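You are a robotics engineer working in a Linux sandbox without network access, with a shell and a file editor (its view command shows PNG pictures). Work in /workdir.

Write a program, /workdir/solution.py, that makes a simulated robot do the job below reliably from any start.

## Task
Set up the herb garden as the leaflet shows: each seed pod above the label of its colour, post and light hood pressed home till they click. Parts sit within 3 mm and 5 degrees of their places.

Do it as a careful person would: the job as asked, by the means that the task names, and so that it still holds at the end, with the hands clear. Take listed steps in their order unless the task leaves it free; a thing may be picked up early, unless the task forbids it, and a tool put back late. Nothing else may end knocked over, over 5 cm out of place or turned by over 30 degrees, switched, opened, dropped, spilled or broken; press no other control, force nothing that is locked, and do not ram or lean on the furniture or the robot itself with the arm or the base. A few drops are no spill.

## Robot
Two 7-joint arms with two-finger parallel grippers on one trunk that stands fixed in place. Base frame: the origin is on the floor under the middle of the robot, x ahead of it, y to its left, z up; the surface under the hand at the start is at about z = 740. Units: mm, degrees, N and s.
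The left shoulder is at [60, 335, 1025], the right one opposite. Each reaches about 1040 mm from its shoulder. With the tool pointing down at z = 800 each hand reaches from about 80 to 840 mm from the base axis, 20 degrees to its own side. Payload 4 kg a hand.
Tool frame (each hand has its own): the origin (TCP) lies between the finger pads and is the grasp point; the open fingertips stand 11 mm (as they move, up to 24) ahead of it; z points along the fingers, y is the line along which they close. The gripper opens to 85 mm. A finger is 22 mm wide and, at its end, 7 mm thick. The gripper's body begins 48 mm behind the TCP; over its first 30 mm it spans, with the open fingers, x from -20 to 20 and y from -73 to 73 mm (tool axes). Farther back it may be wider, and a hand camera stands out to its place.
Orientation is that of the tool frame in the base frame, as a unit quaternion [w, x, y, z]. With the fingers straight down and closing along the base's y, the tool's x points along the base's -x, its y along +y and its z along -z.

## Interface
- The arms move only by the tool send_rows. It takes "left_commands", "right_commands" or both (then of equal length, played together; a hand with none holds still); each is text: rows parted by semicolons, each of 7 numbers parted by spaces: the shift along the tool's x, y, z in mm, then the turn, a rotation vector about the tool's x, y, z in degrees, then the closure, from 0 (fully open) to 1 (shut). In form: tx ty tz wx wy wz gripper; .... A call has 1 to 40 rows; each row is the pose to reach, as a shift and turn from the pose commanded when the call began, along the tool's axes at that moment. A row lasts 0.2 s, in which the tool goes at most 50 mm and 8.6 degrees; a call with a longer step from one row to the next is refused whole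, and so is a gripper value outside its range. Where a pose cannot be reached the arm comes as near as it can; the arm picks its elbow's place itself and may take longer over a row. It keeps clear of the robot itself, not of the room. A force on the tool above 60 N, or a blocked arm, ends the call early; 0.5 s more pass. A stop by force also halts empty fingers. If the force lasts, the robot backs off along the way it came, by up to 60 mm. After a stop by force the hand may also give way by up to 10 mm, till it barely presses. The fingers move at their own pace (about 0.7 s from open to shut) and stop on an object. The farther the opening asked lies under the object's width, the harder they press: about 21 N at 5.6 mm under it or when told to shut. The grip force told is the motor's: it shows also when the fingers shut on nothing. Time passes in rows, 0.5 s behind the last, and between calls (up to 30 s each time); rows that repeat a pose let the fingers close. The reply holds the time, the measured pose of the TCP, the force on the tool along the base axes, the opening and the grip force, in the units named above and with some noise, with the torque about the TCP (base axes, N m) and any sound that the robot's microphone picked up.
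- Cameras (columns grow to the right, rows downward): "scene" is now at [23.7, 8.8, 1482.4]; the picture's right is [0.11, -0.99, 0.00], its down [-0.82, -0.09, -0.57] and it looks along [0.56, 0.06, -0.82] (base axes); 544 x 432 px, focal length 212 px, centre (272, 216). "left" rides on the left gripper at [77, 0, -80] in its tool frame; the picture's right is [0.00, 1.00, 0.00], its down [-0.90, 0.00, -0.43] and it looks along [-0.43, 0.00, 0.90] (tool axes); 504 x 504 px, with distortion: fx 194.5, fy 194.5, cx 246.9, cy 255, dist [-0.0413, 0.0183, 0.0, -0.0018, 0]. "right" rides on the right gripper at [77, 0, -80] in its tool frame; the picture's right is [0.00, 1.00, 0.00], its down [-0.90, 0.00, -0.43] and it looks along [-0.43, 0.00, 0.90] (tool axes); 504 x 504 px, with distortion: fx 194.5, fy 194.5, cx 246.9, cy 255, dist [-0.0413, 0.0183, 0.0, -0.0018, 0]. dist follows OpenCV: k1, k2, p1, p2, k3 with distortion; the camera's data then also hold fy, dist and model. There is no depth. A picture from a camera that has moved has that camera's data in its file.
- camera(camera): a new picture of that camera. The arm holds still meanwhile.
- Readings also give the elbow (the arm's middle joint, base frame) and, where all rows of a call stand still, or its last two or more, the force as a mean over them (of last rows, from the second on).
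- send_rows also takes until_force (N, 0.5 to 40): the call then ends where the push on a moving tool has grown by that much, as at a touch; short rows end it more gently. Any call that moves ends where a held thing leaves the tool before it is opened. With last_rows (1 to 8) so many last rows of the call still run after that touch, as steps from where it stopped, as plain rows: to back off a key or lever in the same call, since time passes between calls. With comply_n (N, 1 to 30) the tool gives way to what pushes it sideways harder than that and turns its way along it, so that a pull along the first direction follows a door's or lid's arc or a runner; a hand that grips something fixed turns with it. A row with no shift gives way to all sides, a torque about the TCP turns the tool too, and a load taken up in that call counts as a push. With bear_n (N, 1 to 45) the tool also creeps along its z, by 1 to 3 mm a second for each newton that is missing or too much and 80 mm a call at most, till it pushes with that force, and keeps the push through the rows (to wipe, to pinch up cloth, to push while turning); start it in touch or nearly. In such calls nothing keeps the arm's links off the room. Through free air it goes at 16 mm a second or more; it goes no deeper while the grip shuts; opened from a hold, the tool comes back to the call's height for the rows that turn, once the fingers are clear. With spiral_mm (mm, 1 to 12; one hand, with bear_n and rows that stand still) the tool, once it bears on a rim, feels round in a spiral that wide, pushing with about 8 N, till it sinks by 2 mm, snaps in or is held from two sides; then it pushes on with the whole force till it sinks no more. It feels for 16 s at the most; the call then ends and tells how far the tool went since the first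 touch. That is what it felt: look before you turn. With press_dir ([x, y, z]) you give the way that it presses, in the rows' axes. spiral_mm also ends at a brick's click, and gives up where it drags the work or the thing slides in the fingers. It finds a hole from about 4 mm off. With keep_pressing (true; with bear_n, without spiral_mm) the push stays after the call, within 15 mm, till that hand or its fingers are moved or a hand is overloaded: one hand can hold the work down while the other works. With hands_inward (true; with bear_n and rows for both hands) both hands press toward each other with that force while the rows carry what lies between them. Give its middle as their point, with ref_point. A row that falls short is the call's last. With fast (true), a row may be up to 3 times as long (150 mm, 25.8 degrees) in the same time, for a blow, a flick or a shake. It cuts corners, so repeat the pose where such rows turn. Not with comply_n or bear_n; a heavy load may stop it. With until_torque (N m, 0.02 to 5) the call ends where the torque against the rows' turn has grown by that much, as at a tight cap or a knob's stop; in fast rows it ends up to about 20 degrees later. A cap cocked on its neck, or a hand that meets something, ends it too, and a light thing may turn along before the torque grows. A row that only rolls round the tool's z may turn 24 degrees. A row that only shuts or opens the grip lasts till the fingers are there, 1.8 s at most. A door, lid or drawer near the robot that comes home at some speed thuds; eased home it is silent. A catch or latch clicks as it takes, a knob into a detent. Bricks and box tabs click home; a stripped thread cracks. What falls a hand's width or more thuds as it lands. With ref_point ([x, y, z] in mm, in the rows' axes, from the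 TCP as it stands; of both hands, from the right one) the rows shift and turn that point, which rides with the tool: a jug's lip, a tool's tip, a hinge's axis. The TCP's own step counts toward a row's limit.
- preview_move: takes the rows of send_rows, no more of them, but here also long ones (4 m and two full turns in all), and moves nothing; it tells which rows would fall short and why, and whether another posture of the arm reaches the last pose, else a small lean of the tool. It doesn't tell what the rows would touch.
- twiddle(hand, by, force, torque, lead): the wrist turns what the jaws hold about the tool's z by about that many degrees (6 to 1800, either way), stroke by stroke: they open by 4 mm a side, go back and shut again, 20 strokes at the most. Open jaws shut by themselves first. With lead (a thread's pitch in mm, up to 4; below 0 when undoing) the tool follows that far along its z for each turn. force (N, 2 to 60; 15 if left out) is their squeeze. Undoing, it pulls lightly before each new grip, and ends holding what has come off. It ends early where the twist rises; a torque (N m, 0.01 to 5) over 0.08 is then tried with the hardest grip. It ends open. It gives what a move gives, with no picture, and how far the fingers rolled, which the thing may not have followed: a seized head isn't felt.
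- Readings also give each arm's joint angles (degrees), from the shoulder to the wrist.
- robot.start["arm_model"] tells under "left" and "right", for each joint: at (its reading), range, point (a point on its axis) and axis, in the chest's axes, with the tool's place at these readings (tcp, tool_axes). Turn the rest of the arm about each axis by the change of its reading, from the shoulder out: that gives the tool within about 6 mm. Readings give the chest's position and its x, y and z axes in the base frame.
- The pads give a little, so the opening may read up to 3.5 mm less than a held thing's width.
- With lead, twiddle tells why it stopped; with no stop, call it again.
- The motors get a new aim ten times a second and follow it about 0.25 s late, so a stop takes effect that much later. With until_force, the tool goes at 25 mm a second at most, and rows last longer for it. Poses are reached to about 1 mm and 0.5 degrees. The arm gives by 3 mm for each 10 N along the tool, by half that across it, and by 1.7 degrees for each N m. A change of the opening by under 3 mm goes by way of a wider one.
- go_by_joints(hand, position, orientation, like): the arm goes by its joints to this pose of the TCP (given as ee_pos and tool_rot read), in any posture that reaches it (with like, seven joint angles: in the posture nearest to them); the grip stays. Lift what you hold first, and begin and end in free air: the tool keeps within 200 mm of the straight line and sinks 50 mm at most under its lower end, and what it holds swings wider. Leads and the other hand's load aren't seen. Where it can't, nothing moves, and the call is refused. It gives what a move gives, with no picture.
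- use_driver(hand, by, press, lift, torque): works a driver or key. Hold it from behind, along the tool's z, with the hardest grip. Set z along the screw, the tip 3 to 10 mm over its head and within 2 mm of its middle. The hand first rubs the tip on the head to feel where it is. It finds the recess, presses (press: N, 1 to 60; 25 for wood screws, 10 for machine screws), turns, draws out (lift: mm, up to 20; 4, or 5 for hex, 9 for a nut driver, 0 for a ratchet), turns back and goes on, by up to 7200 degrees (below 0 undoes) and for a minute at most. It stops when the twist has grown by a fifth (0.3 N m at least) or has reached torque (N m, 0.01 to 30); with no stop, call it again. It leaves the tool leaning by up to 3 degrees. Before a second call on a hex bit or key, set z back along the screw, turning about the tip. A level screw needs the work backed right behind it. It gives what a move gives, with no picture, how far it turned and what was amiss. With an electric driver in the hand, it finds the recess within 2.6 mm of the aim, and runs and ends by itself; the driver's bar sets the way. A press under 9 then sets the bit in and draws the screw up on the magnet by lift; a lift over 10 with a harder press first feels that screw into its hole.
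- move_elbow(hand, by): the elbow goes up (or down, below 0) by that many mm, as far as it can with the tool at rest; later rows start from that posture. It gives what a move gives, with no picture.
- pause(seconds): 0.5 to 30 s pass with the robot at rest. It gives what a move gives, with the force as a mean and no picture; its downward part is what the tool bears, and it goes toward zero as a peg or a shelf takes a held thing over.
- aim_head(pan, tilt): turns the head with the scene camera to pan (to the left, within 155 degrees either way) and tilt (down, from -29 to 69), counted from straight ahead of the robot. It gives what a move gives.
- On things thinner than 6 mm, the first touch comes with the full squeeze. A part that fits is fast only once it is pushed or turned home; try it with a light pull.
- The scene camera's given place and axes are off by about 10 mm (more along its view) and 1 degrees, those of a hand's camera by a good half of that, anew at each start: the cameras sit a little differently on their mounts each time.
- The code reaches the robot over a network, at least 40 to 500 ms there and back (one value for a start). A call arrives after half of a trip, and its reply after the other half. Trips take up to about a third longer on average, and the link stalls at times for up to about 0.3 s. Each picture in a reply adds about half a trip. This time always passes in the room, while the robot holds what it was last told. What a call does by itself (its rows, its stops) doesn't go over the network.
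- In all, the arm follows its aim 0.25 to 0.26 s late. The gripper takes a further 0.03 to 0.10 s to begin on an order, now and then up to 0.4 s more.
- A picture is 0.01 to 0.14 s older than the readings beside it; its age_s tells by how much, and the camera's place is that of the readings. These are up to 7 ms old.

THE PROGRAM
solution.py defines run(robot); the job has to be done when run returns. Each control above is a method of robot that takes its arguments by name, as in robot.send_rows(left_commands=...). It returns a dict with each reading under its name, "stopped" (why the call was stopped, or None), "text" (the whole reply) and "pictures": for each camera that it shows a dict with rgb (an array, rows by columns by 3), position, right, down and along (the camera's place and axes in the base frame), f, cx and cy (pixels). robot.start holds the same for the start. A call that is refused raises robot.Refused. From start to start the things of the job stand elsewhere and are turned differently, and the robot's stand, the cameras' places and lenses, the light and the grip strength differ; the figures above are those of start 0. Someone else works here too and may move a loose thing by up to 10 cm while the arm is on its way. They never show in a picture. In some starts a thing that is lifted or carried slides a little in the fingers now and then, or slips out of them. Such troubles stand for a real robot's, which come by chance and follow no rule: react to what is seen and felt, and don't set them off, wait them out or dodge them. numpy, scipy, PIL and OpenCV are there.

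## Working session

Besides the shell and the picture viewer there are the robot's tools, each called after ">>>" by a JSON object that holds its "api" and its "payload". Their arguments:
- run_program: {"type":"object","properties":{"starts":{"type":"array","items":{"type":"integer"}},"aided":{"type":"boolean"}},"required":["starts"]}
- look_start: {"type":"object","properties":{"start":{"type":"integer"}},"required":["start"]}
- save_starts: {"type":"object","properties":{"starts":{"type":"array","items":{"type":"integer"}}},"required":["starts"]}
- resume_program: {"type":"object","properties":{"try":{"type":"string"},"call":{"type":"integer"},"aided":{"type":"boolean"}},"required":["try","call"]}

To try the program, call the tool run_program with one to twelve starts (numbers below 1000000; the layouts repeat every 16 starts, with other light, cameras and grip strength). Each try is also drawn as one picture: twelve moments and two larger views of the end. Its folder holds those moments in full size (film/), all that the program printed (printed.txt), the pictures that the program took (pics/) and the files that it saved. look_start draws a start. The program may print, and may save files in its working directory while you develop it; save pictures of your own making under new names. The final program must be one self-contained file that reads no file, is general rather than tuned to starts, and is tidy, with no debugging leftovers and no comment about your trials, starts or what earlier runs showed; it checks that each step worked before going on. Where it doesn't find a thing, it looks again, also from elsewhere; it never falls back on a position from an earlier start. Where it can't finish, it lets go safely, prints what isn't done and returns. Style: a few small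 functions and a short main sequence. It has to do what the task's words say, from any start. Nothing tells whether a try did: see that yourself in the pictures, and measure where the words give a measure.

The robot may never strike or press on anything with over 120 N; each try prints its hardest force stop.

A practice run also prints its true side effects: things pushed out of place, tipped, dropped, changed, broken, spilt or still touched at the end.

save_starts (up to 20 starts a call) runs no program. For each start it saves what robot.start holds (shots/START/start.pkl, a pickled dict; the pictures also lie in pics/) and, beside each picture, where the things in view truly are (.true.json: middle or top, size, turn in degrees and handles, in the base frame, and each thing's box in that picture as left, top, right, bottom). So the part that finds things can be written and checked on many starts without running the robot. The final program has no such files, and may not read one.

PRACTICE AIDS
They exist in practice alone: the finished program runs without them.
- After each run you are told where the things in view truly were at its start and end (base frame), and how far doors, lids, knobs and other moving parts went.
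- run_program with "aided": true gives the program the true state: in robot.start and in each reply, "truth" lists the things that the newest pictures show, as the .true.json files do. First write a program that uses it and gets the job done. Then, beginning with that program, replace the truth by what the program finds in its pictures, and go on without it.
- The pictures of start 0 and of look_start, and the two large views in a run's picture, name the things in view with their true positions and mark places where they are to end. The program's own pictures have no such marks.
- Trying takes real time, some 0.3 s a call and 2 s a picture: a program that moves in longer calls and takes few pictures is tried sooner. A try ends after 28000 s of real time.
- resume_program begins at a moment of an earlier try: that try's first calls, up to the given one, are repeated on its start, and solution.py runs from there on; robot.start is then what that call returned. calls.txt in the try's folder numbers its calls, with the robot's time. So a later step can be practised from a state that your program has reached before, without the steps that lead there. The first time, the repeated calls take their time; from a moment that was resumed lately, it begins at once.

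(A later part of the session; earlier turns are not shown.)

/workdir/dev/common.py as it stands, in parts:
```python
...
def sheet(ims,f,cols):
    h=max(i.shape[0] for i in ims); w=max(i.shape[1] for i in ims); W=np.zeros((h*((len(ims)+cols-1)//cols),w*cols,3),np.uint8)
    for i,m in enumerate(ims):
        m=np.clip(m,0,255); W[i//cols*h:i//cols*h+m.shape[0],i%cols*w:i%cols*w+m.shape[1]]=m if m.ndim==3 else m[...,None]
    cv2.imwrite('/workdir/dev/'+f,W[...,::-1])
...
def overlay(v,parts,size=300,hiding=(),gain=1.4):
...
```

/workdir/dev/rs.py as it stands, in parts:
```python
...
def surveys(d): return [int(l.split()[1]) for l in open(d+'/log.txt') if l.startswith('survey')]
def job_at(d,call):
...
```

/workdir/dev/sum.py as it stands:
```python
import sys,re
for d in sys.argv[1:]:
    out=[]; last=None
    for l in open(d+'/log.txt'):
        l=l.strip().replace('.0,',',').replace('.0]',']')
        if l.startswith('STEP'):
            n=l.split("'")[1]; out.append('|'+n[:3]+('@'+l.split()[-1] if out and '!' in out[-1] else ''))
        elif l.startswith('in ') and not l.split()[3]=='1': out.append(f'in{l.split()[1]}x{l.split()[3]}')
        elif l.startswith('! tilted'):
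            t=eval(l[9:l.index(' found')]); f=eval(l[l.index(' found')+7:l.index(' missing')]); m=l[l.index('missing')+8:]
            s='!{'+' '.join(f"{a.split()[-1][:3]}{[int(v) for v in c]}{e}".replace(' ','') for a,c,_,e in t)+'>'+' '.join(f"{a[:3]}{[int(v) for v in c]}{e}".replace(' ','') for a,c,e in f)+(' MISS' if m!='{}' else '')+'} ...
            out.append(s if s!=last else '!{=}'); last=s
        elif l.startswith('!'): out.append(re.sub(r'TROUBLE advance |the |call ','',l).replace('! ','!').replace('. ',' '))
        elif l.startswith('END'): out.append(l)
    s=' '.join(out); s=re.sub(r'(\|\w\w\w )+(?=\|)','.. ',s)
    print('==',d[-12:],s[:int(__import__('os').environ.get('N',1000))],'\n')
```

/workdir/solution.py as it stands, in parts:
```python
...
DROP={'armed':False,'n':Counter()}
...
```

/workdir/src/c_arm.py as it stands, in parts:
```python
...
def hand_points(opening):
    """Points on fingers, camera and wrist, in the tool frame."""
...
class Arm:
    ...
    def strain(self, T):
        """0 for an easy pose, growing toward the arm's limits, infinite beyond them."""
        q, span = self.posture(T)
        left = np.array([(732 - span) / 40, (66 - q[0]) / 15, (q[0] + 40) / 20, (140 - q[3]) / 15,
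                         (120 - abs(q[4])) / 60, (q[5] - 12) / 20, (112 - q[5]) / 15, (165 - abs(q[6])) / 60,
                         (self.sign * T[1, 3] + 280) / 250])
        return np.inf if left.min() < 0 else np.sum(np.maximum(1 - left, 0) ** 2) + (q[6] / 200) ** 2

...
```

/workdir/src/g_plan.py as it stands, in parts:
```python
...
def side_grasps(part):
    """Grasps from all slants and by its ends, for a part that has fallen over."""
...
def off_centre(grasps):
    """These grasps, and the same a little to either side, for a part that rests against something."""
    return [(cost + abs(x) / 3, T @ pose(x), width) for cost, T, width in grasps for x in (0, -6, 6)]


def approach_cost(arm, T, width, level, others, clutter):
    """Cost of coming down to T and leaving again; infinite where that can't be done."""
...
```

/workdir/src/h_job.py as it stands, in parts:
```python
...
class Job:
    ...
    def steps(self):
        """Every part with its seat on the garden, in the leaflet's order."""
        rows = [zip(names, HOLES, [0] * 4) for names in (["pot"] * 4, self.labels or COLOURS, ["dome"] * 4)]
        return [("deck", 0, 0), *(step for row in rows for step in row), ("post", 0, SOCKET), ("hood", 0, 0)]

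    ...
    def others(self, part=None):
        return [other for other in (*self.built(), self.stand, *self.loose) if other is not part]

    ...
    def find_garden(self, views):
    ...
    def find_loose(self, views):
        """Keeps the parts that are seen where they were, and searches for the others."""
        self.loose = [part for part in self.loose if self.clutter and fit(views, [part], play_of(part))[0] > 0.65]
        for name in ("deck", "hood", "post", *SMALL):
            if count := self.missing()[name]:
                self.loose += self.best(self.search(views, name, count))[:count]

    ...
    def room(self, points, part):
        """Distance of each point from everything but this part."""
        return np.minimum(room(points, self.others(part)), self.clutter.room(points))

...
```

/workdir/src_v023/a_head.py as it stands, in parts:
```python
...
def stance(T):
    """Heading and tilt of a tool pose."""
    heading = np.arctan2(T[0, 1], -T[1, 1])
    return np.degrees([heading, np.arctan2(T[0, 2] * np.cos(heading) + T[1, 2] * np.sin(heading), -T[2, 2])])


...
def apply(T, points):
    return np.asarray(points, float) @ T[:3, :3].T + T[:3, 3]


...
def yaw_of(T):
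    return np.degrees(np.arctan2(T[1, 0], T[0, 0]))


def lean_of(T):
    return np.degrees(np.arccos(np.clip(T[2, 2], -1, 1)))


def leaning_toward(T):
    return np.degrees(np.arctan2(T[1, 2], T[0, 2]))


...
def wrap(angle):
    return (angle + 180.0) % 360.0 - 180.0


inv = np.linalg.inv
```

>>> {"api": "run_program", "payload": {"starts": [152,153,154,155,156,157,158,159,160,161,162,163], "aided": true}}

```text
start 152: the program ran to its end; ended at 1019 s after 474 calls; force stops 0; side effects: none; picture: runs/027_start152/film.png
truly, at the start (base frame, mm): herb garden tank middle [512.0, 18.0, 775.0], turned 172.0 degrees; planting deck middle [768.0, -25.0, 755.0], turned -86.0 degrees; net pot middle [531.0, 259.0, 759.0], turned 173.0 degrees; green seed pod middle [725.0, 306.0, 763.0], turned 18.0 degrees; sprouting dome middle [549.0, -364.0, 758.0], turned 135.0 degrees; net pot middle [579.0, 194.0, 759.0], turned 153.0 degrees; blue seed pod middle [796.0, 164.0, 763.0], turned -81.0 degrees; sprouting dome middle [810.0, -274.0, 758.0], turned 2.0 degrees; net pot middle [660.0, 193.0, 759.0], turned -173.0 degrees; red seed pod middle [781.0, 311.0, 763.0], turned -47.0 degrees; sprouting dome middle [508.0, -138.0, 758.0], turned -168.0 degrees; net pot middle [662.0, 325.0, 759.0], turned 83.0 degrees; yellow seed pod middle [424.0, 258.0, 763.0], turned 123.0 degrees; sprouting dome middle [591.0, -180.0, 758.0], turned 48.0 degrees; lamp post middle [684.0, -262.0, 831.0], turned -65.0 degrees; grow light hood middle [685.0, 476.0, 752.0], turned 167.0 degrees
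truly, at the end (base frame, mm): herb garden tank middle [515.0, 17.0, 775.0], turned 172.0 degrees; planting deck middle [518.0, 35.0, 819.0], turned -8.0 degrees; net pot middle [472.0, 41.0, 806.0], turned 161.0 degrees; green seed pod middle [628.0, 20.0, 814.0], turned 11.0 degrees; sprouting dome middle [471.0, 41.0, 836.0], turned 135.0 degrees; net pot middle [629.0, 20.0, 806.0], turned 158.0 degrees; blue seed pod middle [565.0, 29.0, 814.0], turned -92.0 degrees; sprouting dome middle [408.0, 50.0, 836.0], turned 22.0 degrees; net pot middle [565.0, 28.0, 806.0], turned -177.0 degrees; red seed pod middle [472.0, 40.0, 814.0], turned -48.0 degrees; sprouting dome middle [629.0, 20.0, 836.0], turned -148.0 degrees; net pot middle [408.0, 50.0, 806.0], turned 73.0 degrees; yellow seed pod middle [408.0, 50.0, 814.0], turned 112.0 degrees; sprouting dome middle [565.0, 28.0, 836.0], turned 58.0 degrees; lamp post middle [509.0, -32.0, 855.0], turned 172.0 degrees; grow light hood middle [514.0, 5.0, 936.0], turned 172.0 degrees

start 153: the program ran to its end; ended at 1051 s after 499 calls; force stops 0; side effects: none; picture: runs/027_start153/film.png
truly, at the start (base frame, mm): herb garden tank middle [566.0, 0.0, 775.0], turned -90.0 degrees; planting deck middle [717.0, 26.0, 755.0], turned 87.0 degrees; net pot middle [741.0, 285.0, 759.0], turned 115.0 degrees; green seed pod middle [544.0, 239.0, 763.0], turned -69.0 degrees; sprouting dome middle [713.0, -204.0, 758.0], turned 148.0 degrees; net pot middle [668.0, 301.0, 759.0], turned -115.0 degrees; blue seed pod middle [802.0, 241.0, 763.0], turned 41.0 degrees; sprouting dome middle [497.0, -261.0, 758.0], turned -29.0 degrees; net pot middle [426.0, 204.0, 759.0], turned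 100.0 degrees; red seed pod middle [400.0, 273.0, 763.0], turned -79.0 degrees; sprouting dome middle [359.0, -17.0, 758.0], turned 128.0 degrees; net pot middle [386.0, 367.0, 759.0], turned 16.0 degrees; yellow seed pod middle [659.0, 230.0, 763.0], turned -163.0 degrees; sprouting dome middle [686.0, -317.0, 758.0], turned -143.0 degrees; lamp post middle [579.0, -313.0, 831.0], turned -89.0 degrees; grow light hood middle [643.0, 446.0, 752.0], turned -20.0 degrees
truly, at the end (base frame, mm): herb garden tank middle [565.0, -2.0, 775.0], turned -90.0 degrees; planting deck middle [546.0, -2.0, 819.0], turned 90.0 degrees; net pot middle [547.0, 45.0, 806.0], turned 82.0 degrees; green seed pod middle [546.0, 111.0, 814.0], turned -85.0 degrees; sprouting dome middle [547.0, 45.0, 836.0], turned 147.0 degrees; net pot middle [547.0, 110.0, 806.0], turned -100.0 degrees; blue seed pod middle [547.0, 44.0, 814.0], turned 12.0 degrees; sprouting dome middle [545.0, -49.0, 836.0], turned 22.0 degrees; net pot middle [546.0, -114.0, 806.0], turned -15.0 degrees; red seed pod middle [545.0, -49.0, 814.0], turned -94.0 degrees; sprouting dome middle [547.0, 111.0, 836.0], turned 127.0 degrees; net pot middle [545.0, -49.0, 806.0], turned 30.0 degrees; yellow seed pod middle [545.0, -114.0, 814.0], turned 167.0 degrees; sprouting dome middle [546.0, -115.0, 836.0], turned -111.0 degrees; lamp post middle [615.0, -2.0, 855.0], turned -90.0 degrees; grow light hood middle [577.0, -1.0, 936.0], turned -90.0 degrees

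start 154: the program ran to its end; ended at 984 s after 552 calls; force stops 0; side effects: none; picture: runs/027_start154/film.png
truly, at the start (base frame, mm): herb garden tank middle [486.0, 14.0, 775.0], turned -132.0 degrees; planting deck middle [711.0, 10.0, 755.0], turned -91.0 degrees; net pot middle [509.0, 252.0, 759.0], turned 101.0 degrees; green seed pod middle [649.0, 210.0, 763.0], turned 26.0 degrees; sprouting dome middle [718.0, -305.0, 758.0], turned 60.0 degrees; net pot middle [359.0, 276.0, 759.0], turned -38.0 degrees; blue seed pod middle [386.0, 212.0, 763.0], turned 44.0 degrees; sprouting dome middle [564.0, -249.0, 758.0], turned -72.0 degrees; net pot middle [725.0, 224.0, 759.0], turned -176.0 degrees; red seed pod middle [665.0, 279.0, 763.0], turned -164.0 degrees; sprouting dome middle [452.0, -227.0, 758.0], turned 126.0 degrees; net pot middle [572.0, 210.0, 759.0], turned 167.0 degrees; yellow seed pod middle [805.0, 358.0, 763.0], turned -174.0 degrees; sprouting dome middle [568.0, -365.0, 758.0], turned 14.0 degrees; lamp post middle [686.0, -215.0, 831.0], turned -66.0 degrees; grow light hood middle [571.0, 452.0, 752.0], turned 48.0 degrees
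truly, at the end (base frame, mm): herb garden tank middle [481.0, 5.0, 775.0], turned -132.0 degrees; planting deck middle [468.0, 17.0, 819.0], turned -132.0 degrees; net pot middle [478.0, 237.0, 759.0], turned 119.0 degrees; green seed pod middle [649.0, 210.0, 763.0], turned 26.0 degrees; sprouting dome middle [718.0, -305.0, 758.0], turned 60.0 degrees; net pot middle [359.0, 276.0, 759.0], turned -38.0 degrees; blue seed pod middle [386.0, 212.0, 763.0], turned 44.0 degrees; sprouting dome middle [564.0, -249.0, 758.0], turned -72.0 degrees; net pot middle [725.0, 224.0, 759.0], turned -176.0 degrees; red seed pod middle [665.0, 279.0, 763.0], turned -164.0 degrees; sprouting dome middle [452.0, -227.0, 758.0], turned 126.0 degrees; net pot middle [542.0, 95.0, 826.0], turned -180.0 degrees; yellow seed pod middle [805.0, 358.0, 763.0], turned -174.0 degrees; sprouting dome middle [568.0, -365.0, 758.0], turned 14.0 degrees; lamp post middle [686.0, -215.0, 831.0], turned -66.0 degrees; grow light hood middle [571.0, 452.0, 752.0], turned 48.0 degrees
Not done: pot, pot, pot, pot, green, blue, red, yellow, dome, dome, dome, dome, post, hood
Because the tries for this step are used up

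start 155: the program ran to its end; ended at 911 s after 429 calls; force stops 0; side effects: none; picture: runs/027_start155/film.png
truly, at the start (base frame, mm): herb garden tank middle [625.0, 34.0, 775.0], turned -89.0 degrees; planting deck middle [765.0, 26.0, 755.0], turned -89.0 degrees; net pot middle [446.0, 174.0, 759.0], turned -94.0 degrees; green seed pod middle [869.0, 387.0, 763.0], turned 136.0 degrees; sprouting dome middle [688.0, -218.0, 758.0], turned 102.0 degrees; net pot middle [617.0, 339.0, 759.0], turned -66.0 degrees; blue seed pod middle [771.0, 351.0, 763.0], turned -90.0 degrees; sprouting dome middle [480.0, -120.0, 758.0], turned -41.0 degrees; net pot middle [769.0, 291.0, 759.0], turned 87.0 degrees; red seed pod middle [397.0, 396.0, 763.0], turned 34.0 degrees; sprouting dome middle [465.0, 1.0, 758.0], turned 134.0 degrees; net pot middle [461.0, 80.0, 759.0], turned 109.0 degrees; yellow seed pod middle [504.0, 305.0, 763.0], turned -106.0 degrees; sprouting dome middle [392.0, -259.0, 758.0], turned 102.0 degrees; lamp post middle [770.0, -245.0, 831.0], turned -69.0 degrees; grow light hood middle [558.0, 543.0, 752.0], turned -14.0 degrees
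truly, at the end (base frame, mm): herb garden tank middle [625.0, 37.0, 775.0], turned -90.0 degrees; planting deck middle [607.0, 37.0, 819.0], turned -90.0 degrees; net pot middle [607.0, 85.0, 806.0], turned -106.0 degrees; green seed pod middle [608.0, 150.0, 814.0], turned 74.0 degrees; sprouting dome middle [608.0, -11.0, 836.0], turned 57.0 degrees; net pot middle [608.0, -74.0, 806.0], turned -99.0 degrees; blue seed pod middle [607.0, 85.0, 814.0], turned -134.0 degrees; sprouting dome middle [607.0, 84.0, 836.0], turned -71.0 degrees; net pot middle [608.0, -10.0, 806.0], turned 47.0 degrees; red seed pod middle [608.0, -10.0, 814.0], turned 25.0 degrees; sprouting dome middle [606.0, 149.0, 836.0], turned 120.0 degrees; net pot middle [607.0, 150.0, 806.0], turned 111.0 degrees; yellow seed pod middle [609.0, -74.0, 814.0], turned -107.0 degrees; sprouting dome middle [608.0, -75.0, 836.0], turned 137.0 degrees; lamp post middle [675.0, 37.0, 855.0], turned -89.0 degrees; grow light hood middle [637.0, 37.0, 936.0], turned -90.0 degrees

start 156: the program ran to its end; ended at 842 s after 357 calls; force stops 0; side effects: none; picture: runs/027_start156/film.png
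truly, at the start (base frame, mm): herb garden tank middle [628.0, 36.0, 775.0], turned -87.0 degrees; planting deck middle [773.0, 50.0, 755.0], turned -90.0 degrees; net pot middle [437.0, 200.0, 759.0], turned -167.0 degrees; green seed pod middle [570.0, 349.0, 763.0], turned -176.0 degrees; sprouting dome middle [563.0, -187.0, 758.0], turned 24.0 degrees; net pot middle [503.0, 288.0, 759.0], turned 33.0 degrees; blue seed pod middle [742.0, 235.0, 763.0], turned 13.0 degrees; sprouting dome middle [409.0, -217.0, 758.0], turned 62.0 degrees; net pot middle [622.0, 246.0, 759.0], turned 81.0 degrees; red seed pod middle [497.0, 181.0, 763.0], turned -145.0 degrees; sprouting dome middle [467.0, 117.0, 758.0], turned 106.0 degrees; net pot middle [684.0, 250.0, 759.0], turned 94.0 degrees; yellow seed pod middle [792.0, 439.0, 763.0], turned 179.0 degrees; sprouting dome middle [483.0, 9.0, 758.0], turned -25.0 degrees; lamp post middle [777.0, -193.0, 831.0], turned -91.0 degrees; grow light hood middle [517.0, 517.0, 752.0], turned 6.0 degrees
truly, at the end (base frame, mm): herb garden tank middle [628.0, 36.0, 775.0], turned -87.0 degrees; planting deck middle [609.0, 35.0, 819.0], turned -88.0 degrees; net pot middle [612.0, -13.0, 806.0], turned -163.0 degrees; green seed pod middle [605.0, 146.0, 814.0], turned 155.0 degrees; sprouting dome middle [611.0, -12.0, 836.0], turned 30.0 degrees; net pot middle [613.0, -77.0, 806.0], turned 30.0 degrees; blue seed pod middle [607.0, 81.0, 814.0], turned -15.0 degrees; sprouting dome middle [612.0, -77.0, 836.0], turned 91.0 degrees; net pot middle [605.0, 146.0, 806.0], turned 69.0 degrees; red seed pod middle [612.0, -12.0, 814.0], turned -141.0 degrees; sprouting dome middle [607.0, 82.0, 836.0], turned 91.0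 degrees; net pot middle [607.0, 81.0, 806.0], turned 27.0 degrees; yellow seed pod middle [612.0, -77.0, 814.0], turned 133.0 degrees; sprouting dome middle [605.0, 146.0, 836.0], turned -42.0 degrees; lamp post middle [678.0, 38.0, 855.0], turned -88.0 degrees; grow light hood middle [640.0, 36.0, 936.0], turned -87.0 degrees

start 157: the program ran to its end; ended at 1051 s after 481 calls; force stops 0; side effects: none; picture: runs/027_start157/film.png
truly, at the start (base frame, mm): herb garden tank middle [548.0, -8.0, 775.0], turned -92.0 degrees; planting deck middle [713.0, 43.0, 755.0], turned 84.0 degrees; net pot middle [390.0, 23.0, 759.0], turned 3.0 degrees; green seed pod middle [797.0, 235.0, 763.0], turned 140.0 degrees; sprouting dome middle [411.0, -276.0, 758.0], turned -105.0 degrees; net pot middle [429.0, 345.0, 759.0], turned -84.0 degrees; blue seed pod middle [674.0, 359.0, 763.0], turned -56.0 degrees; sprouting dome middle [387.0, -127.0, 758.0], turned -31.0 degrees; net pot middle [418.0, 128.0, 759.0], turned -104.0 degrees; red seed pod middle [347.0, 78.0, 763.0], turned -161.0 degrees; sprouting dome middle [774.0, -338.0, 758.0], turned 11.0 degrees; net pot middle [579.0, 226.0, 759.0], turned -158.0 degrees; yellow seed pod middle [498.0, 257.0, 763.0], turned -28.0 degrees; sprouting dome middle [603.0, -255.0, 758.0], turned 146.0 degrees; lamp post middle [694.0, -181.0, 831.0], turned -84.0 degrees; grow light hood middle [573.0, 453.0, 752.0], turned 2.0 degrees
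truly, at the end (base frame, mm): herb garden tank middle [549.0, -8.0, 775.0], turned -92.0 degrees; planting deck middle [531.0, -6.0, 819.0], turned 88.0 degrees; net pot middle [535.0, 106.0, 806.0], turned 13.0 degrees; green seed pod middle [535.0, 106.0, 814.0], turned 92.0 degrees; sprouting dome middle [532.0, 40.0, 836.0], turned -86.0 degrees; net pot middle [526.0, -117.0, 806.0], turned -74.0 degrees; blue seed pod middle [532.0, 41.0, 814.0], turned -57.0 degrees; sprouting dome middle [534.0, 106.0, 836.0], turned -32.0 degrees; net pot middle [532.0, 41.0, 806.0], turned -122.0 degrees; red seed pod middle [528.0, -53.0, 814.0], turned -153.0 degrees; sprouting dome middle [529.0, -53.0, 836.0], turned 61.0 degrees; net pot middle [529.0, -53.0, 806.0], turned -163.0 degrees; yellow seed pod middle [526.0, -117.0, 814.0], turned -30.0 degrees; sprouting dome middle [526.0, -117.0, 836.0], turned -90.0 degrees; lamp post middle [599.0, -10.0, 855.0], turned -92.0 degrees; grow light hood middle [562.0, -8.0, 936.0], turned -92.0 degrees

start 158: the program ran to its end; ended at 1053 s after 410 calls; force stops 0; side effects: none; picture: runs/027_start158/film.png
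truly, at the start (base frame, mm): herb garden tank middle [564.0, 83.0, 775.0], turned -89.0 degrees; planting deck middle [716.0, 65.0, 755.0], turned -92.0 degrees; net pot middle [768.0, 344.0, 759.0], turned 112.0 degrees; green seed pod middle [434.0, 175.0, 763.0], turned 132.0 degrees; sprouting dome middle [455.0, -305.0, 758.0], turned -62.0 degrees; net pot middle [368.0, 218.0, 759.0], turned 114.0 degrees; blue seed pod middle [834.0, 392.0, 763.0], turned 175.0 degrees; sprouting dome middle [365.0, -4.0, 758.0], turned 125.0 degrees; net pot middle [548.0, 317.0, 759.0], turned 57.0 degrees; red seed pod middle [680.0, 314.0, 763.0], turned -153.0 degrees; sprouting dome middle [634.0, -161.0, 758.0], turned 21.0 degrees; net pot middle [434.0, 93.0, 759.0], turned -120.0 degrees; yellow seed pod middle [849.0, 309.0, 763.0], turned 135.0 degrees; sprouting dome middle [757.0, -213.0, 758.0], turned -57.0 degrees; lamp post middle [659.0, -258.0, 831.0], turned -118.0 degrees; grow light hood middle [595.0, 494.0, 752.0], turned -153.0 degrees
truly, at the end (base frame, mm): herb garden tank middle [563.0, 87.0, 775.0], turned -90.0 degrees; planting deck middle [546.0, 88.0, 819.0], turned -90.0 degrees; net pot middle [545.0, 41.0, 806.0], turned 97.0 degrees; green seed pod middle [434.0, 175.0, 763.0], turned 132.0 degrees; sprouting dome middle [455.0, -305.0, 758.0], turned -62.0 degrees; net pot middle [545.0, 134.0, 806.0], turned 104.0 degrees; blue seed pod middle [834.0, 392.0, 763.0], turned 175.0 degrees; sprouting dome middle [365.0, -4.0, 758.0], turned 125.0 degrees; net pot middle [515.0, 262.0, 759.0], turned 51.0 degrees; red seed pod middle [680.0, 314.0, 763.0], turned -153.0 degrees; sprouting dome middle [634.0, -161.0, 758.0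], turned 21.0 degrees; net pot middle [546.0, 199.0, 806.0], turned -145.0 degrees; yellow seed pod middle [849.0, 309.0, 763.0], turned 135.0 degrees; sprouting dome middle [757.0, -213.0, 758.0], turned -57.0 degrees; lamp post middle [659.0, -258.0, 831.0], turned -118.0 degrees; grow light hood middle [595.0, 494.0, 752.0], turned -153.0 degrees
Not done: pot, green, blue, red, yellow, dome, dome, dome, dome, post, hood
Because the tries for this step are used up

start 159: the program ran to its end; ended at 963 s after 446 calls; force stops 0; side effects: none; picture: runs/027_start159/film.png
truly, at the start (base frame, mm): herb garden tank middle [476.0, -109.0, 775.0], turned 21.0 degrees; planting deck middle [714.0, 57.0, 755.0], turned -90.0 degrees; net pot middle [369.0, 115.0, 759.0], turned 105.0 degrees; green seed pod middle [696.0, 242.0, 763.0], turned -88.0 degrees; sprouting dome middle [532.0, -367.0, 758.0], turned 179.0 degrees; net pot middle [418.0, 239.0, 759.0], turned -159.0 degrees; blue seed pod middle [351.0, 176.0, 763.0], turned 78.0 degrees; sprouting dome middle [382.0, -387.0, 758.0], turned -159.0 degrees; net pot middle [610.0, 168.0, 759.0], turned -67.0 degrees; red seed pod middle [546.0, 212.0, 763.0], turned -98.0 degrees; sprouting dome middle [436.0, -303.0, 758.0], turned 99.0 degrees; net pot middle [832.0, 313.0, 759.0], turned -16.0 degrees; yellow seed pod middle [702.0, 334.0, 763.0], turned 171.0 degrees; sprouting dome middle [700.0, -362.0, 758.0], turned -176.0 degrees; lamp post middle [702.0, -239.0, 831.0], turned -85.0 degrees; grow light hood middle [528.0, 453.0, 752.0], turned 52.0 degrees
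truly, at the end (base frame, mm): herb garden tank middle [475.0, -110.0, 775.0], turned 21.0 degrees; planting deck middle [482.0, -127.0, 819.0], turned -159.0 degrees; green seed pod middle [377.0, -168.0, 814.0], turned -98.0 degrees; sprouting dome middle [439.0, -144.0, 836.0], turned 172.0 degrees; net pot middle [438.0, -144.0, 806.0], turned -148.0 degrees; blue seed pod middle [438.0, -144.0, 814.0], turned 99.0 degrees; sprouting dome middle [525.0, -110.0, 836.0], turned -154.0 degrees; net pot middle [378.0, -168.0, 806.0], turned -104.0 degrees; sprouting dome middle [377.0, -169.0, 836.0], turned 102.0 degrees; net pot middle [525.0, -111.0, 806.0], turned -38.0 degrees; sprouting dome middle [586.0, -87.0, 836.0], turned -149.0 degrees; lamp post middle [458.0, -64.0, 855.0], turned 21.0 degrees; grow light hood middle [471.0, -98.0, 936.0], turned 21.0 degrees; pan support middle [568.0, -485.0, 765.0], turned 80.0 degrees; large burner crown middle [533.0, -615.0, 750.0], turned -55.0 degrees

start 160: the program ran to its end; ended at 1058 s after 495 calls; force stops 0; side effects: none; picture: runs/027_start160/film.png
truly, at the start (base frame, mm): herb garden tank middle [566.0, 18.0, 775.0], turned -83.0 degrees; planting deck middle [723.0, 0.0, 755.0], turned -90.0 degrees; net pot middle [606.0, 248.0, 759.0], turned 130.0 degrees; green seed pod middle [716.0, 293.0, 763.0], turned -85.0 degrees; sprouting dome middle [366.0, -112.0, 758.0], turned 14.0 degrees; net pot middle [358.0, 116.0, 759.0], turned 19.0 degrees; blue seed pod middle [757.0, 237.0, 763.0], turned -105.0 degrees; sprouting dome middle [594.0, -346.0, 758.0], turned -40.0 degrees; net pot middle [411.0, 230.0, 759.0], turned -99.0 degrees; red seed pod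 middle [661.0, 321.0, 763.0], turned 111.0 degrees; sprouting dome middle [445.0, -265.0, 758.0], turned 16.0 degrees; net pot middle [432.0, 62.0, 759.0], turned -163.0 degrees; yellow seed pod middle [486.0, 230.0, 763.0], turned -112.0 degrees; sprouting dome middle [818.0, -247.0, 758.0], turned -49.0 degrees; lamp post middle [662.0, -238.0, 831.0], turned -112.0 degrees; grow light hood middle [623.0, 449.0, 752.0], turned 16.0 degrees
truly, at the end (base frame, mm): herb garden tank middle [566.0, 18.0, 775.0], turned -83.0 degrees; planting deck middle [548.0, 15.0, 819.0], turned -83.0 degrees; net pot middle [554.0, -31.0, 806.0], turned 117.0 degrees; green seed pod middle [534.0, 127.0, 814.0], turned -109.0 degrees; sprouting dome middle [535.0, 127.0, 836.0], turned 17.0 degrees; net pot middle [543.0, 62.0, 806.0], turned 18.0 degrees; blue seed pod middle [542.0, 61.0, 814.0], turned -156.0 degrees; sprouting dome middle [542.0, 62.0, 836.0], turned -78.0 degrees; net pot middle [562.0, -95.0, 806.0], turned -98.0 degrees; red seed pod middle [554.0, -31.0, 814.0], turned 90.0 degrees; sprouting dome middle [562.0, -96.0, 836.0], turned 72.0 degrees; net pot middle [535.0, 127.0, 806.0], turned -170.0 degrees; yellow seed pod middle [562.0, -95.0, 814.0], turned -88.0 degrees; sprouting dome middle [554.0, -31.0, 836.0], turned 1.0 degrees; lamp post middle [615.0, 24.0, 855.0], turned -83.0 degrees; grow light hood middle [578.0, 19.0, 936.0], turned -83.0 degrees

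start 161: the program ran to its end; ended at 907 s after 364 calls; force stops 0; side effects: none; picture: runs/027_start161/film.png
truly, at the start (base frame, mm): herb garden tank middle [466.0, 40.0, 775.0], turned -1.0 degrees; planting deck middle [773.0, 50.0, 755.0], turned -90.0 degrees; net pot middle [837.0, 417.0, 759.0], turned -178.0 degrees; green seed pod middle [952.0, 389.0, 763.0], turned 78.0 degrees; sprouting dome middle [616.0, -79.0, 758.0], turned 171.0 degrees; net pot middle [640.0, 274.0, 759.0], turned 63.0 degrees; blue seed pod middle [589.0, 156.0, 763.0], turned -5.0 degrees; sprouting dome middle [399.0, -220.0, 758.0], turned -71.0 degrees; net pot middle [487.0, 258.0, 759.0], turned 88.0 degrees; red seed pod middle [742.0, 326.0, 763.0], turned 162.0 degrees; sprouting dome middle [515.0, -77.0, 758.0], turned -151.0 degrees; net pot middle [660.0, 378.0, 759.0], turned -80.0 degrees; yellow seed pod middle [661.0, 132.0, 763.0], turned -11.0 degrees; sprouting dome middle [567.0, -238.0, 758.0], turned 153.0 degrees; lamp post middle [688.0, -159.0, 831.0], turned -82.0 degrees; grow light hood middle [656.0, 491.0, 752.0], turned 5.0 degrees
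truly, at the end (base frame, mm): herb garden tank middle [466.0, 39.0, 775.0], turned -1.0 degrees; planting deck middle [466.0, 21.0, 819.0], turned 0.0 degrees; green seed pod middle [354.0, 22.0, 814.0], turned -73.0 degrees; net pot middle [354.0, 22.0, 806.0], turned 71.0 degrees; sprouting dome middle [353.0, 22.0, 836.0], turned -91.0 degrees; lamp post middle [467.0, 89.0, 855.0], turned -1.0 degrees; grow light hood middle [466.0, 51.0, 936.0], turned 0.0 degrees; pan support middle [618.0, -435.0, 765.0], turned 80.0 degrees; large burner crown middle [583.0, -565.0, 750.0], turned -55.0 degrees

start 162: the program ran to its end; ended at 1137 s after 515 calls; force stops 0; side effects: none; picture: runs/027_start162/film.png
truly, at the start (base frame, mm): herb garden tank middle [403.0, -12.0, 775.0], turned -20.0 degrees; planting deck middle [723.0, 0.0, 755.0], turned -90.0 degrees; net pot middle [562.0, 155.0, 759.0], turned -65.0 degrees; green seed pod middle [622.0, 206.0, 763.0], turned -109.0 degrees; sprouting dome middle [719.0, -355.0, 758.0], turned 119.0 degrees; net pot middle [777.0, 295.0, 759.0], turned 70.0 degrees; blue seed pod middle [699.0, 212.0, 763.0], turned 135.0 degrees; sprouting dome middle [518.0, -172.0, 758.0], turned 11.0 degrees; net pot middle [415.0, 146.0, 759.0], turned -177.0 degrees; red seed pod middle [696.0, 267.0, 763.0], turned 74.0 degrees; sprouting dome middle [482.0, -287.0, 758.0], turned -50.0 degrees; net pot middle [579.0, 277.0, 759.0], turned -62.0 degrees; yellow seed pod middle [362.0, 266.0, 763.0], turned -53.0 degrees; sprouting dome middle [601.0, -300.0, 758.0], turned -72.0 degrees; lamp post middle [695.0, -203.0, 831.0], turned -97.0 degrees; grow light hood middle [562.0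, 496.0, 752.0], turned 37.0 degrees
truly, at the end (base frame, mm): herb garden tank middle [403.0, -11.0, 775.0], turned -21.0 degrees; planting deck middle [397.0, -28.0, 819.0], turned -21.0 degrees; net pot middle [420.0, 28.0, 828.0], turned -60.0 degrees; green seed pod middle [622.0, 206.0, 763.0], turned -109.0 degrees; sprouting dome middle [719.0, -355.0, 758.0], turned 119.0 degrees; net pot middle [441.0, -44.0, 806.0], turned 21.0 degrees; blue seed pod middle [699.0, 212.0, 763.0], turned 135.0 degrees; sprouting dome middle [518.0, -172.0, 758.0], turned 11.0 degrees; net pot middle [292.0, 11.0, 806.0], turned 173.0 degrees; red seed pod middle [696.0, 267.0, 763.0], turned 74.0 degrees; sprouting dome middle [482.0, -287.0, 758.0], turned -50.0 degrees; net pot middle [352.0, -11.0, 806.0], turned -50.0 degrees; yellow seed pod middle [362.0, 266.0, 763.0], turned -53.0 degrees; sprouting dome middle [601.0, -300.0, 758.0], turned -72.0 degrees; lamp post middle [695.0, -203.0, 831.0], turned -97.0 degrees; grow light hood middle [562.0, 496.0, 752.0], turned 37.0 degrees
Not done: pot, green, blue, red, yellow, dome, dome, dome, dome, post, hood
Because the tries for this step are used up

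start 163: the program ran to its end; ended at 975 s after 442 calls; force stops 0; side effects: none; picture: runs/027_start163/film.png
truly, at the start (base frame, mm): herb garden tank middle [416.0, 145.0, 775.0], turned 6.0 degrees; planting deck middle [661.0, -3.0, 755.0], turned -97.0 degrees; net pot middle [584.0, 363.0, 759.0], turned 156.0 degrees; green seed pod middle [744.0, 302.0, 763.0], turned 42.0 degrees; sprouting dome middle [774.0, -214.0, 758.0], turned -25.0 degrees; net pot middle [367.0, 352.0, 759.0], turned 152.0 degrees; blue seed pod middle [823.0, 354.0, 763.0], turned -115.0 degrees; sprouting dome middle [571.0, -202.0, 758.0], turned 172.0 degrees; net pot middle [429.0, 280.0, 759.0], turned 59.0 degrees; red seed pod middle [735.0, 413.0, 763.0], turned -104.0 degrees; sprouting dome middle [533.0, 0.0, 758.0], turned 132.0 degrees; net pot middle [733.0, 226.0, 759.0], turned 159.0 degrees; yellow seed pod middle [556.0, 426.0, 763.0], turned 138.0 degrees; sprouting dome middle [500.0, -211.0, 758.0], turned -104.0 degrees; lamp post middle [693.0, -215.0, 831.0], turned -97.0 degrees; grow light hood middle [795.0, 549.0, 752.0], turned -23.0 degrees
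truly, at the end (base frame, mm): herb garden tank middle [416.0, 144.0, 775.0], turned 5.0 degrees; planting deck middle [417.0, 125.0, 819.0], turned -175.0 degrees; green seed pod middle [306.0, 115.0, 814.0], turned 51.0 degrees; net pot middle [305.0, 116.0, 806.0], turned 64.0 degrees; sprouting dome middle [306.0, 116.0, 836.0], turned 140.0 degrees; lamp post middle [411.0, 194.0, 855.0], turned 5.0 degrees; grow light hood middle [414.0, 156.0, 936.0], turned 5.0 degrees; pan support middle [568.0, -385.0, 765.0], turned 80.0 degrees; large burner crown middle [533.0, -515.0, 750.0], turned -55.0 degrees; small burner cover middle [623.0, -515.0, 747.0], turned 90.0 degrees
```

```bash
cd /workdir; N=1500 python3 dev/sum.py runs/027_start{154,158,162}; grep -c "DROP\|slipped" runs/027_start*/log.txt | sed 's/.*start//' | xargs; grep -l BUG runs/027_*/log.txt
```

```text
== 027_start154 .. |pot !DROP at [546 110 893.] 50 !{pot[546,104,825]42>pot[545,99,832]179} |pot@76 !pot does not go in 123 !{pot[542,104,826]49>pot[541,103,826]48} |pot@155 !pot does not go in 202 !{pot[541,104,826]51>pot[540,103,826]48} |pot@234 !pot does not go in 281 !{pot[541,103,826]51>pot[541,102,826]48} |pot@313 !pot does not go in 360 !{pot[542,102,826]53>pot[542,101,826]48} |pot@392 !pot does not go in 439 !{pot[542,97,826]52>pot[541,96,826]48} |pot@471 !pot does not go in 518 !{pot[542,95,826]50>pot[542,94,826]48} END 552 984.0 cpu 88 

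== 027_start158 |dec !DROP at [679  69 869.] 32 !{>} |dec@58 !fingers did not get round deck 68 !{=} |dec@94 |pot !DROP at [520 174 884.] 123 !{>pot[509,174,834]0} |pot@144 .. |pot !DROP at [548 159 896.] 184 !{pot[515,259,759]83>pot[517,260,760]82} |pot@210 |pot !aside pot 82 None 226 !pot can't be gripped where it is 226 !{pot[515,262,759]83>pot[517,264,760]82} |pot@252 !aside pot 82 None 252 !pot can't be gripped where it is 252 !{=} |pot@278 !aside pot 82 None 278 !pot can't be gripped where it is 278 !{pot[515,262,759]83>pot[517,263,760]82} |pot@304 !aside pot 82 None 304 !pot can't be gripped where it is 304 !{pot[515,262,759]83>pot[517,264,760]82} |pot@330 !aside pot 82 None 330 !pot can't be gripped where it is 330 !{=} |pot@356 !aside pot 82 None 356 !pot can't be gripped where it is 356 !{pot[515,262,759]83>pot[517,263,760]82} |pot@382 !aside pot 82 None 382 !pot can't be gripped where it is 382 !{pot[515,262,759]83>pot[517,264,760]82} END 410 1052.5 cpu 282 

== 027_start162 |dec !DROP at [559 -19 869.] 36 !{dec[577,-13,785]52>dec[571,-17,780]51} |dec@62 !aside deck 51 0 62 |dec@79 .. |pot !DROP at [414  35 886.] 124 !{pot[419,32,831]26>pot[421,33,833]0} |pot@150 !pot does not go in 197 !{pot[419,27,828]55>pot[419,40,806]0} |pot@229 |pot !pot is not where it was 239 !{pot[419,27,828]55>pot[420,27,832]179} |pot@265 in4.0x6 .. |pot !aside pot 179 83 312 !pot is not where it was 316 !{pot[420,28,828]55> MISS} |pot@343 !pot is not to be seen 343 !{pot[420,28,828]55>pot[423,28,834]82} |pot@368 !aside pot 82 0 368 !pot is not where it was 372 !{pot[420,28,828]55> MISS} |pot@398 !pot is not to be seen 398 !{pot[420,28,828]55>pot[424,29,834]82} |pot@424 !aside pot 82 0 424 !pot is not where it was 430 !{pot[420,28,828]55>pot[416,39,806]0} |pot@456 !pot is not where it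 was 461 !{pot[420,28,828]55> MISS} |pot@486 !pot is not to be seen 486 !{pot[420,28,828]55>pot[425,29,834]83} END 515 1137.2 cpu 240 

152/log.txt:5 153/log.txt:4 154/log.txt:1 155/log.txt:4 156/log.txt:2 157/log.txt:5 158/log.txt:3 159/log.txt:3 160/log.txt:4 161/log.txt:2 162/log.txt:2 163/log.txt:4
```

```bash
cd /workdir/dev; grep ^survey ../runs/027_start154/log.txt | cut -c8-11 | xargs; grep ^survey ../runs/027_start158/log.txt | cut -c8-11 | xargs; grep ^survey ../runs/027_start162/log.txt | cut -c8-11 | xargs; cat > t47.py <<'EOF'
from rs import *
d='/workdir/runs/027_start158'; c=surveys(d)[-2]
j,V,tr=job_at(d,c); j.placed=[j.steps()[0],('pot',-112.,0),('pot',-47.,0),('pot',47.,0)]; j.find_garden(V); j.find_loose(V)
p=[p for p in j.loose if p.name=='pot'][0]; print(p.middle,lean_of(p.T),apply(inv(j.garden),p.middle),wrap(leaning_toward(p.T)-yaw_of(j.garden)),yaw_of(j.garden))
O=j.others(p); R=[]
for c,g,w in off_centre(side_grasps(p)):
  for a in j.arms:
    T=p.T@g
    if abs(T[2,1])<.5 and T[2,2]<0 and a.strain(T)<9:
        P=apply(T,hand_points(w+12)); 
        R.append((round(room(P,O).min(),1),round(j.clutter.room(P).min()+6),round(a.strain(T),1),a.side,round(wrap(stance(T)[0]-yaw_of(j.garden))),round(stance(T)[1]),w,round(approach_cost(a,T,w,p.floor,O,j.clutter),1)))
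for r in sorted([r for r in R],reverse=True)[:4]: print(r)
print(c); sheet([overlay(v,[p],250) for v in V[4:]],'a.png',4)
EOF
python3 t47.py | sed 's/np.float64//g'; grep -B1 -A8 "DROP at \[679" ../runs/027_start158/log.txt | tail -3 | cut -c1-140;  awk '$1>=62 && $1<=68' ../runs/027_start158/spy.txt | cut -c1-170
```

```text
20 ( 71 ( 150 229 308 387 466 545
20 ( 53 ( 89 ( 144 205 247 273 299 325 351 377 403
23 ( 56 ( 145 224 260 337 363 393 419 451 481 507
[517.2 263.3 760. ] 82.99999596408762 [-174.7  -29.7   20. ] -39.2996985490899 -89.95298474140698
((0.0), 233, (1.1), 'left', -129, 0, 39, inf)
((0.0), 227, (1.1), 'left', -129, 0, 39, inf)
((0.0), 226, (0.8), 'right', 141, 10, (42.0), inf)
((0.0), 226, (0.2), 'left', 141, 10, (42.0), inf)
3.0
STEP ('deck', 0, 0) call 58
    62 find_garden_again tank [0.9] d [ 0.4  0.1 -0. ] -0.0 err [ 0.9  1.  -0.  -0.5  0. ]
  plan 0.21 left [700.  67.] [-17.  10.] [-14.  10.] w 22
63 send rise 157.5 left [544.4, 85.1, 1009.8] w 33.7 F [-0.8, 0.0, 0.6] [28, 26, -1, 80, 3, 64, -15]  
64 go_b by_joints 160.1 left [683.4, 73.8, 1009.6] w 33.7 F [-0.1, -0.2, 0.4] [22, 47, -1, 43, 2, 80, -6]  
65 send come_over 162.7 left [696.4, 67.9, 829.5] w 33.7 F [0.8, 0.4, 0.2] [22, 56, -1, 58, 2, 56, -7]  
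67 send pick 166.3 left [697.1, 68.3, 779.6] w 33.7 F [0.0, -0.7, 0.0] [22, 59, -1, 60, 2, 50, -7]  
```

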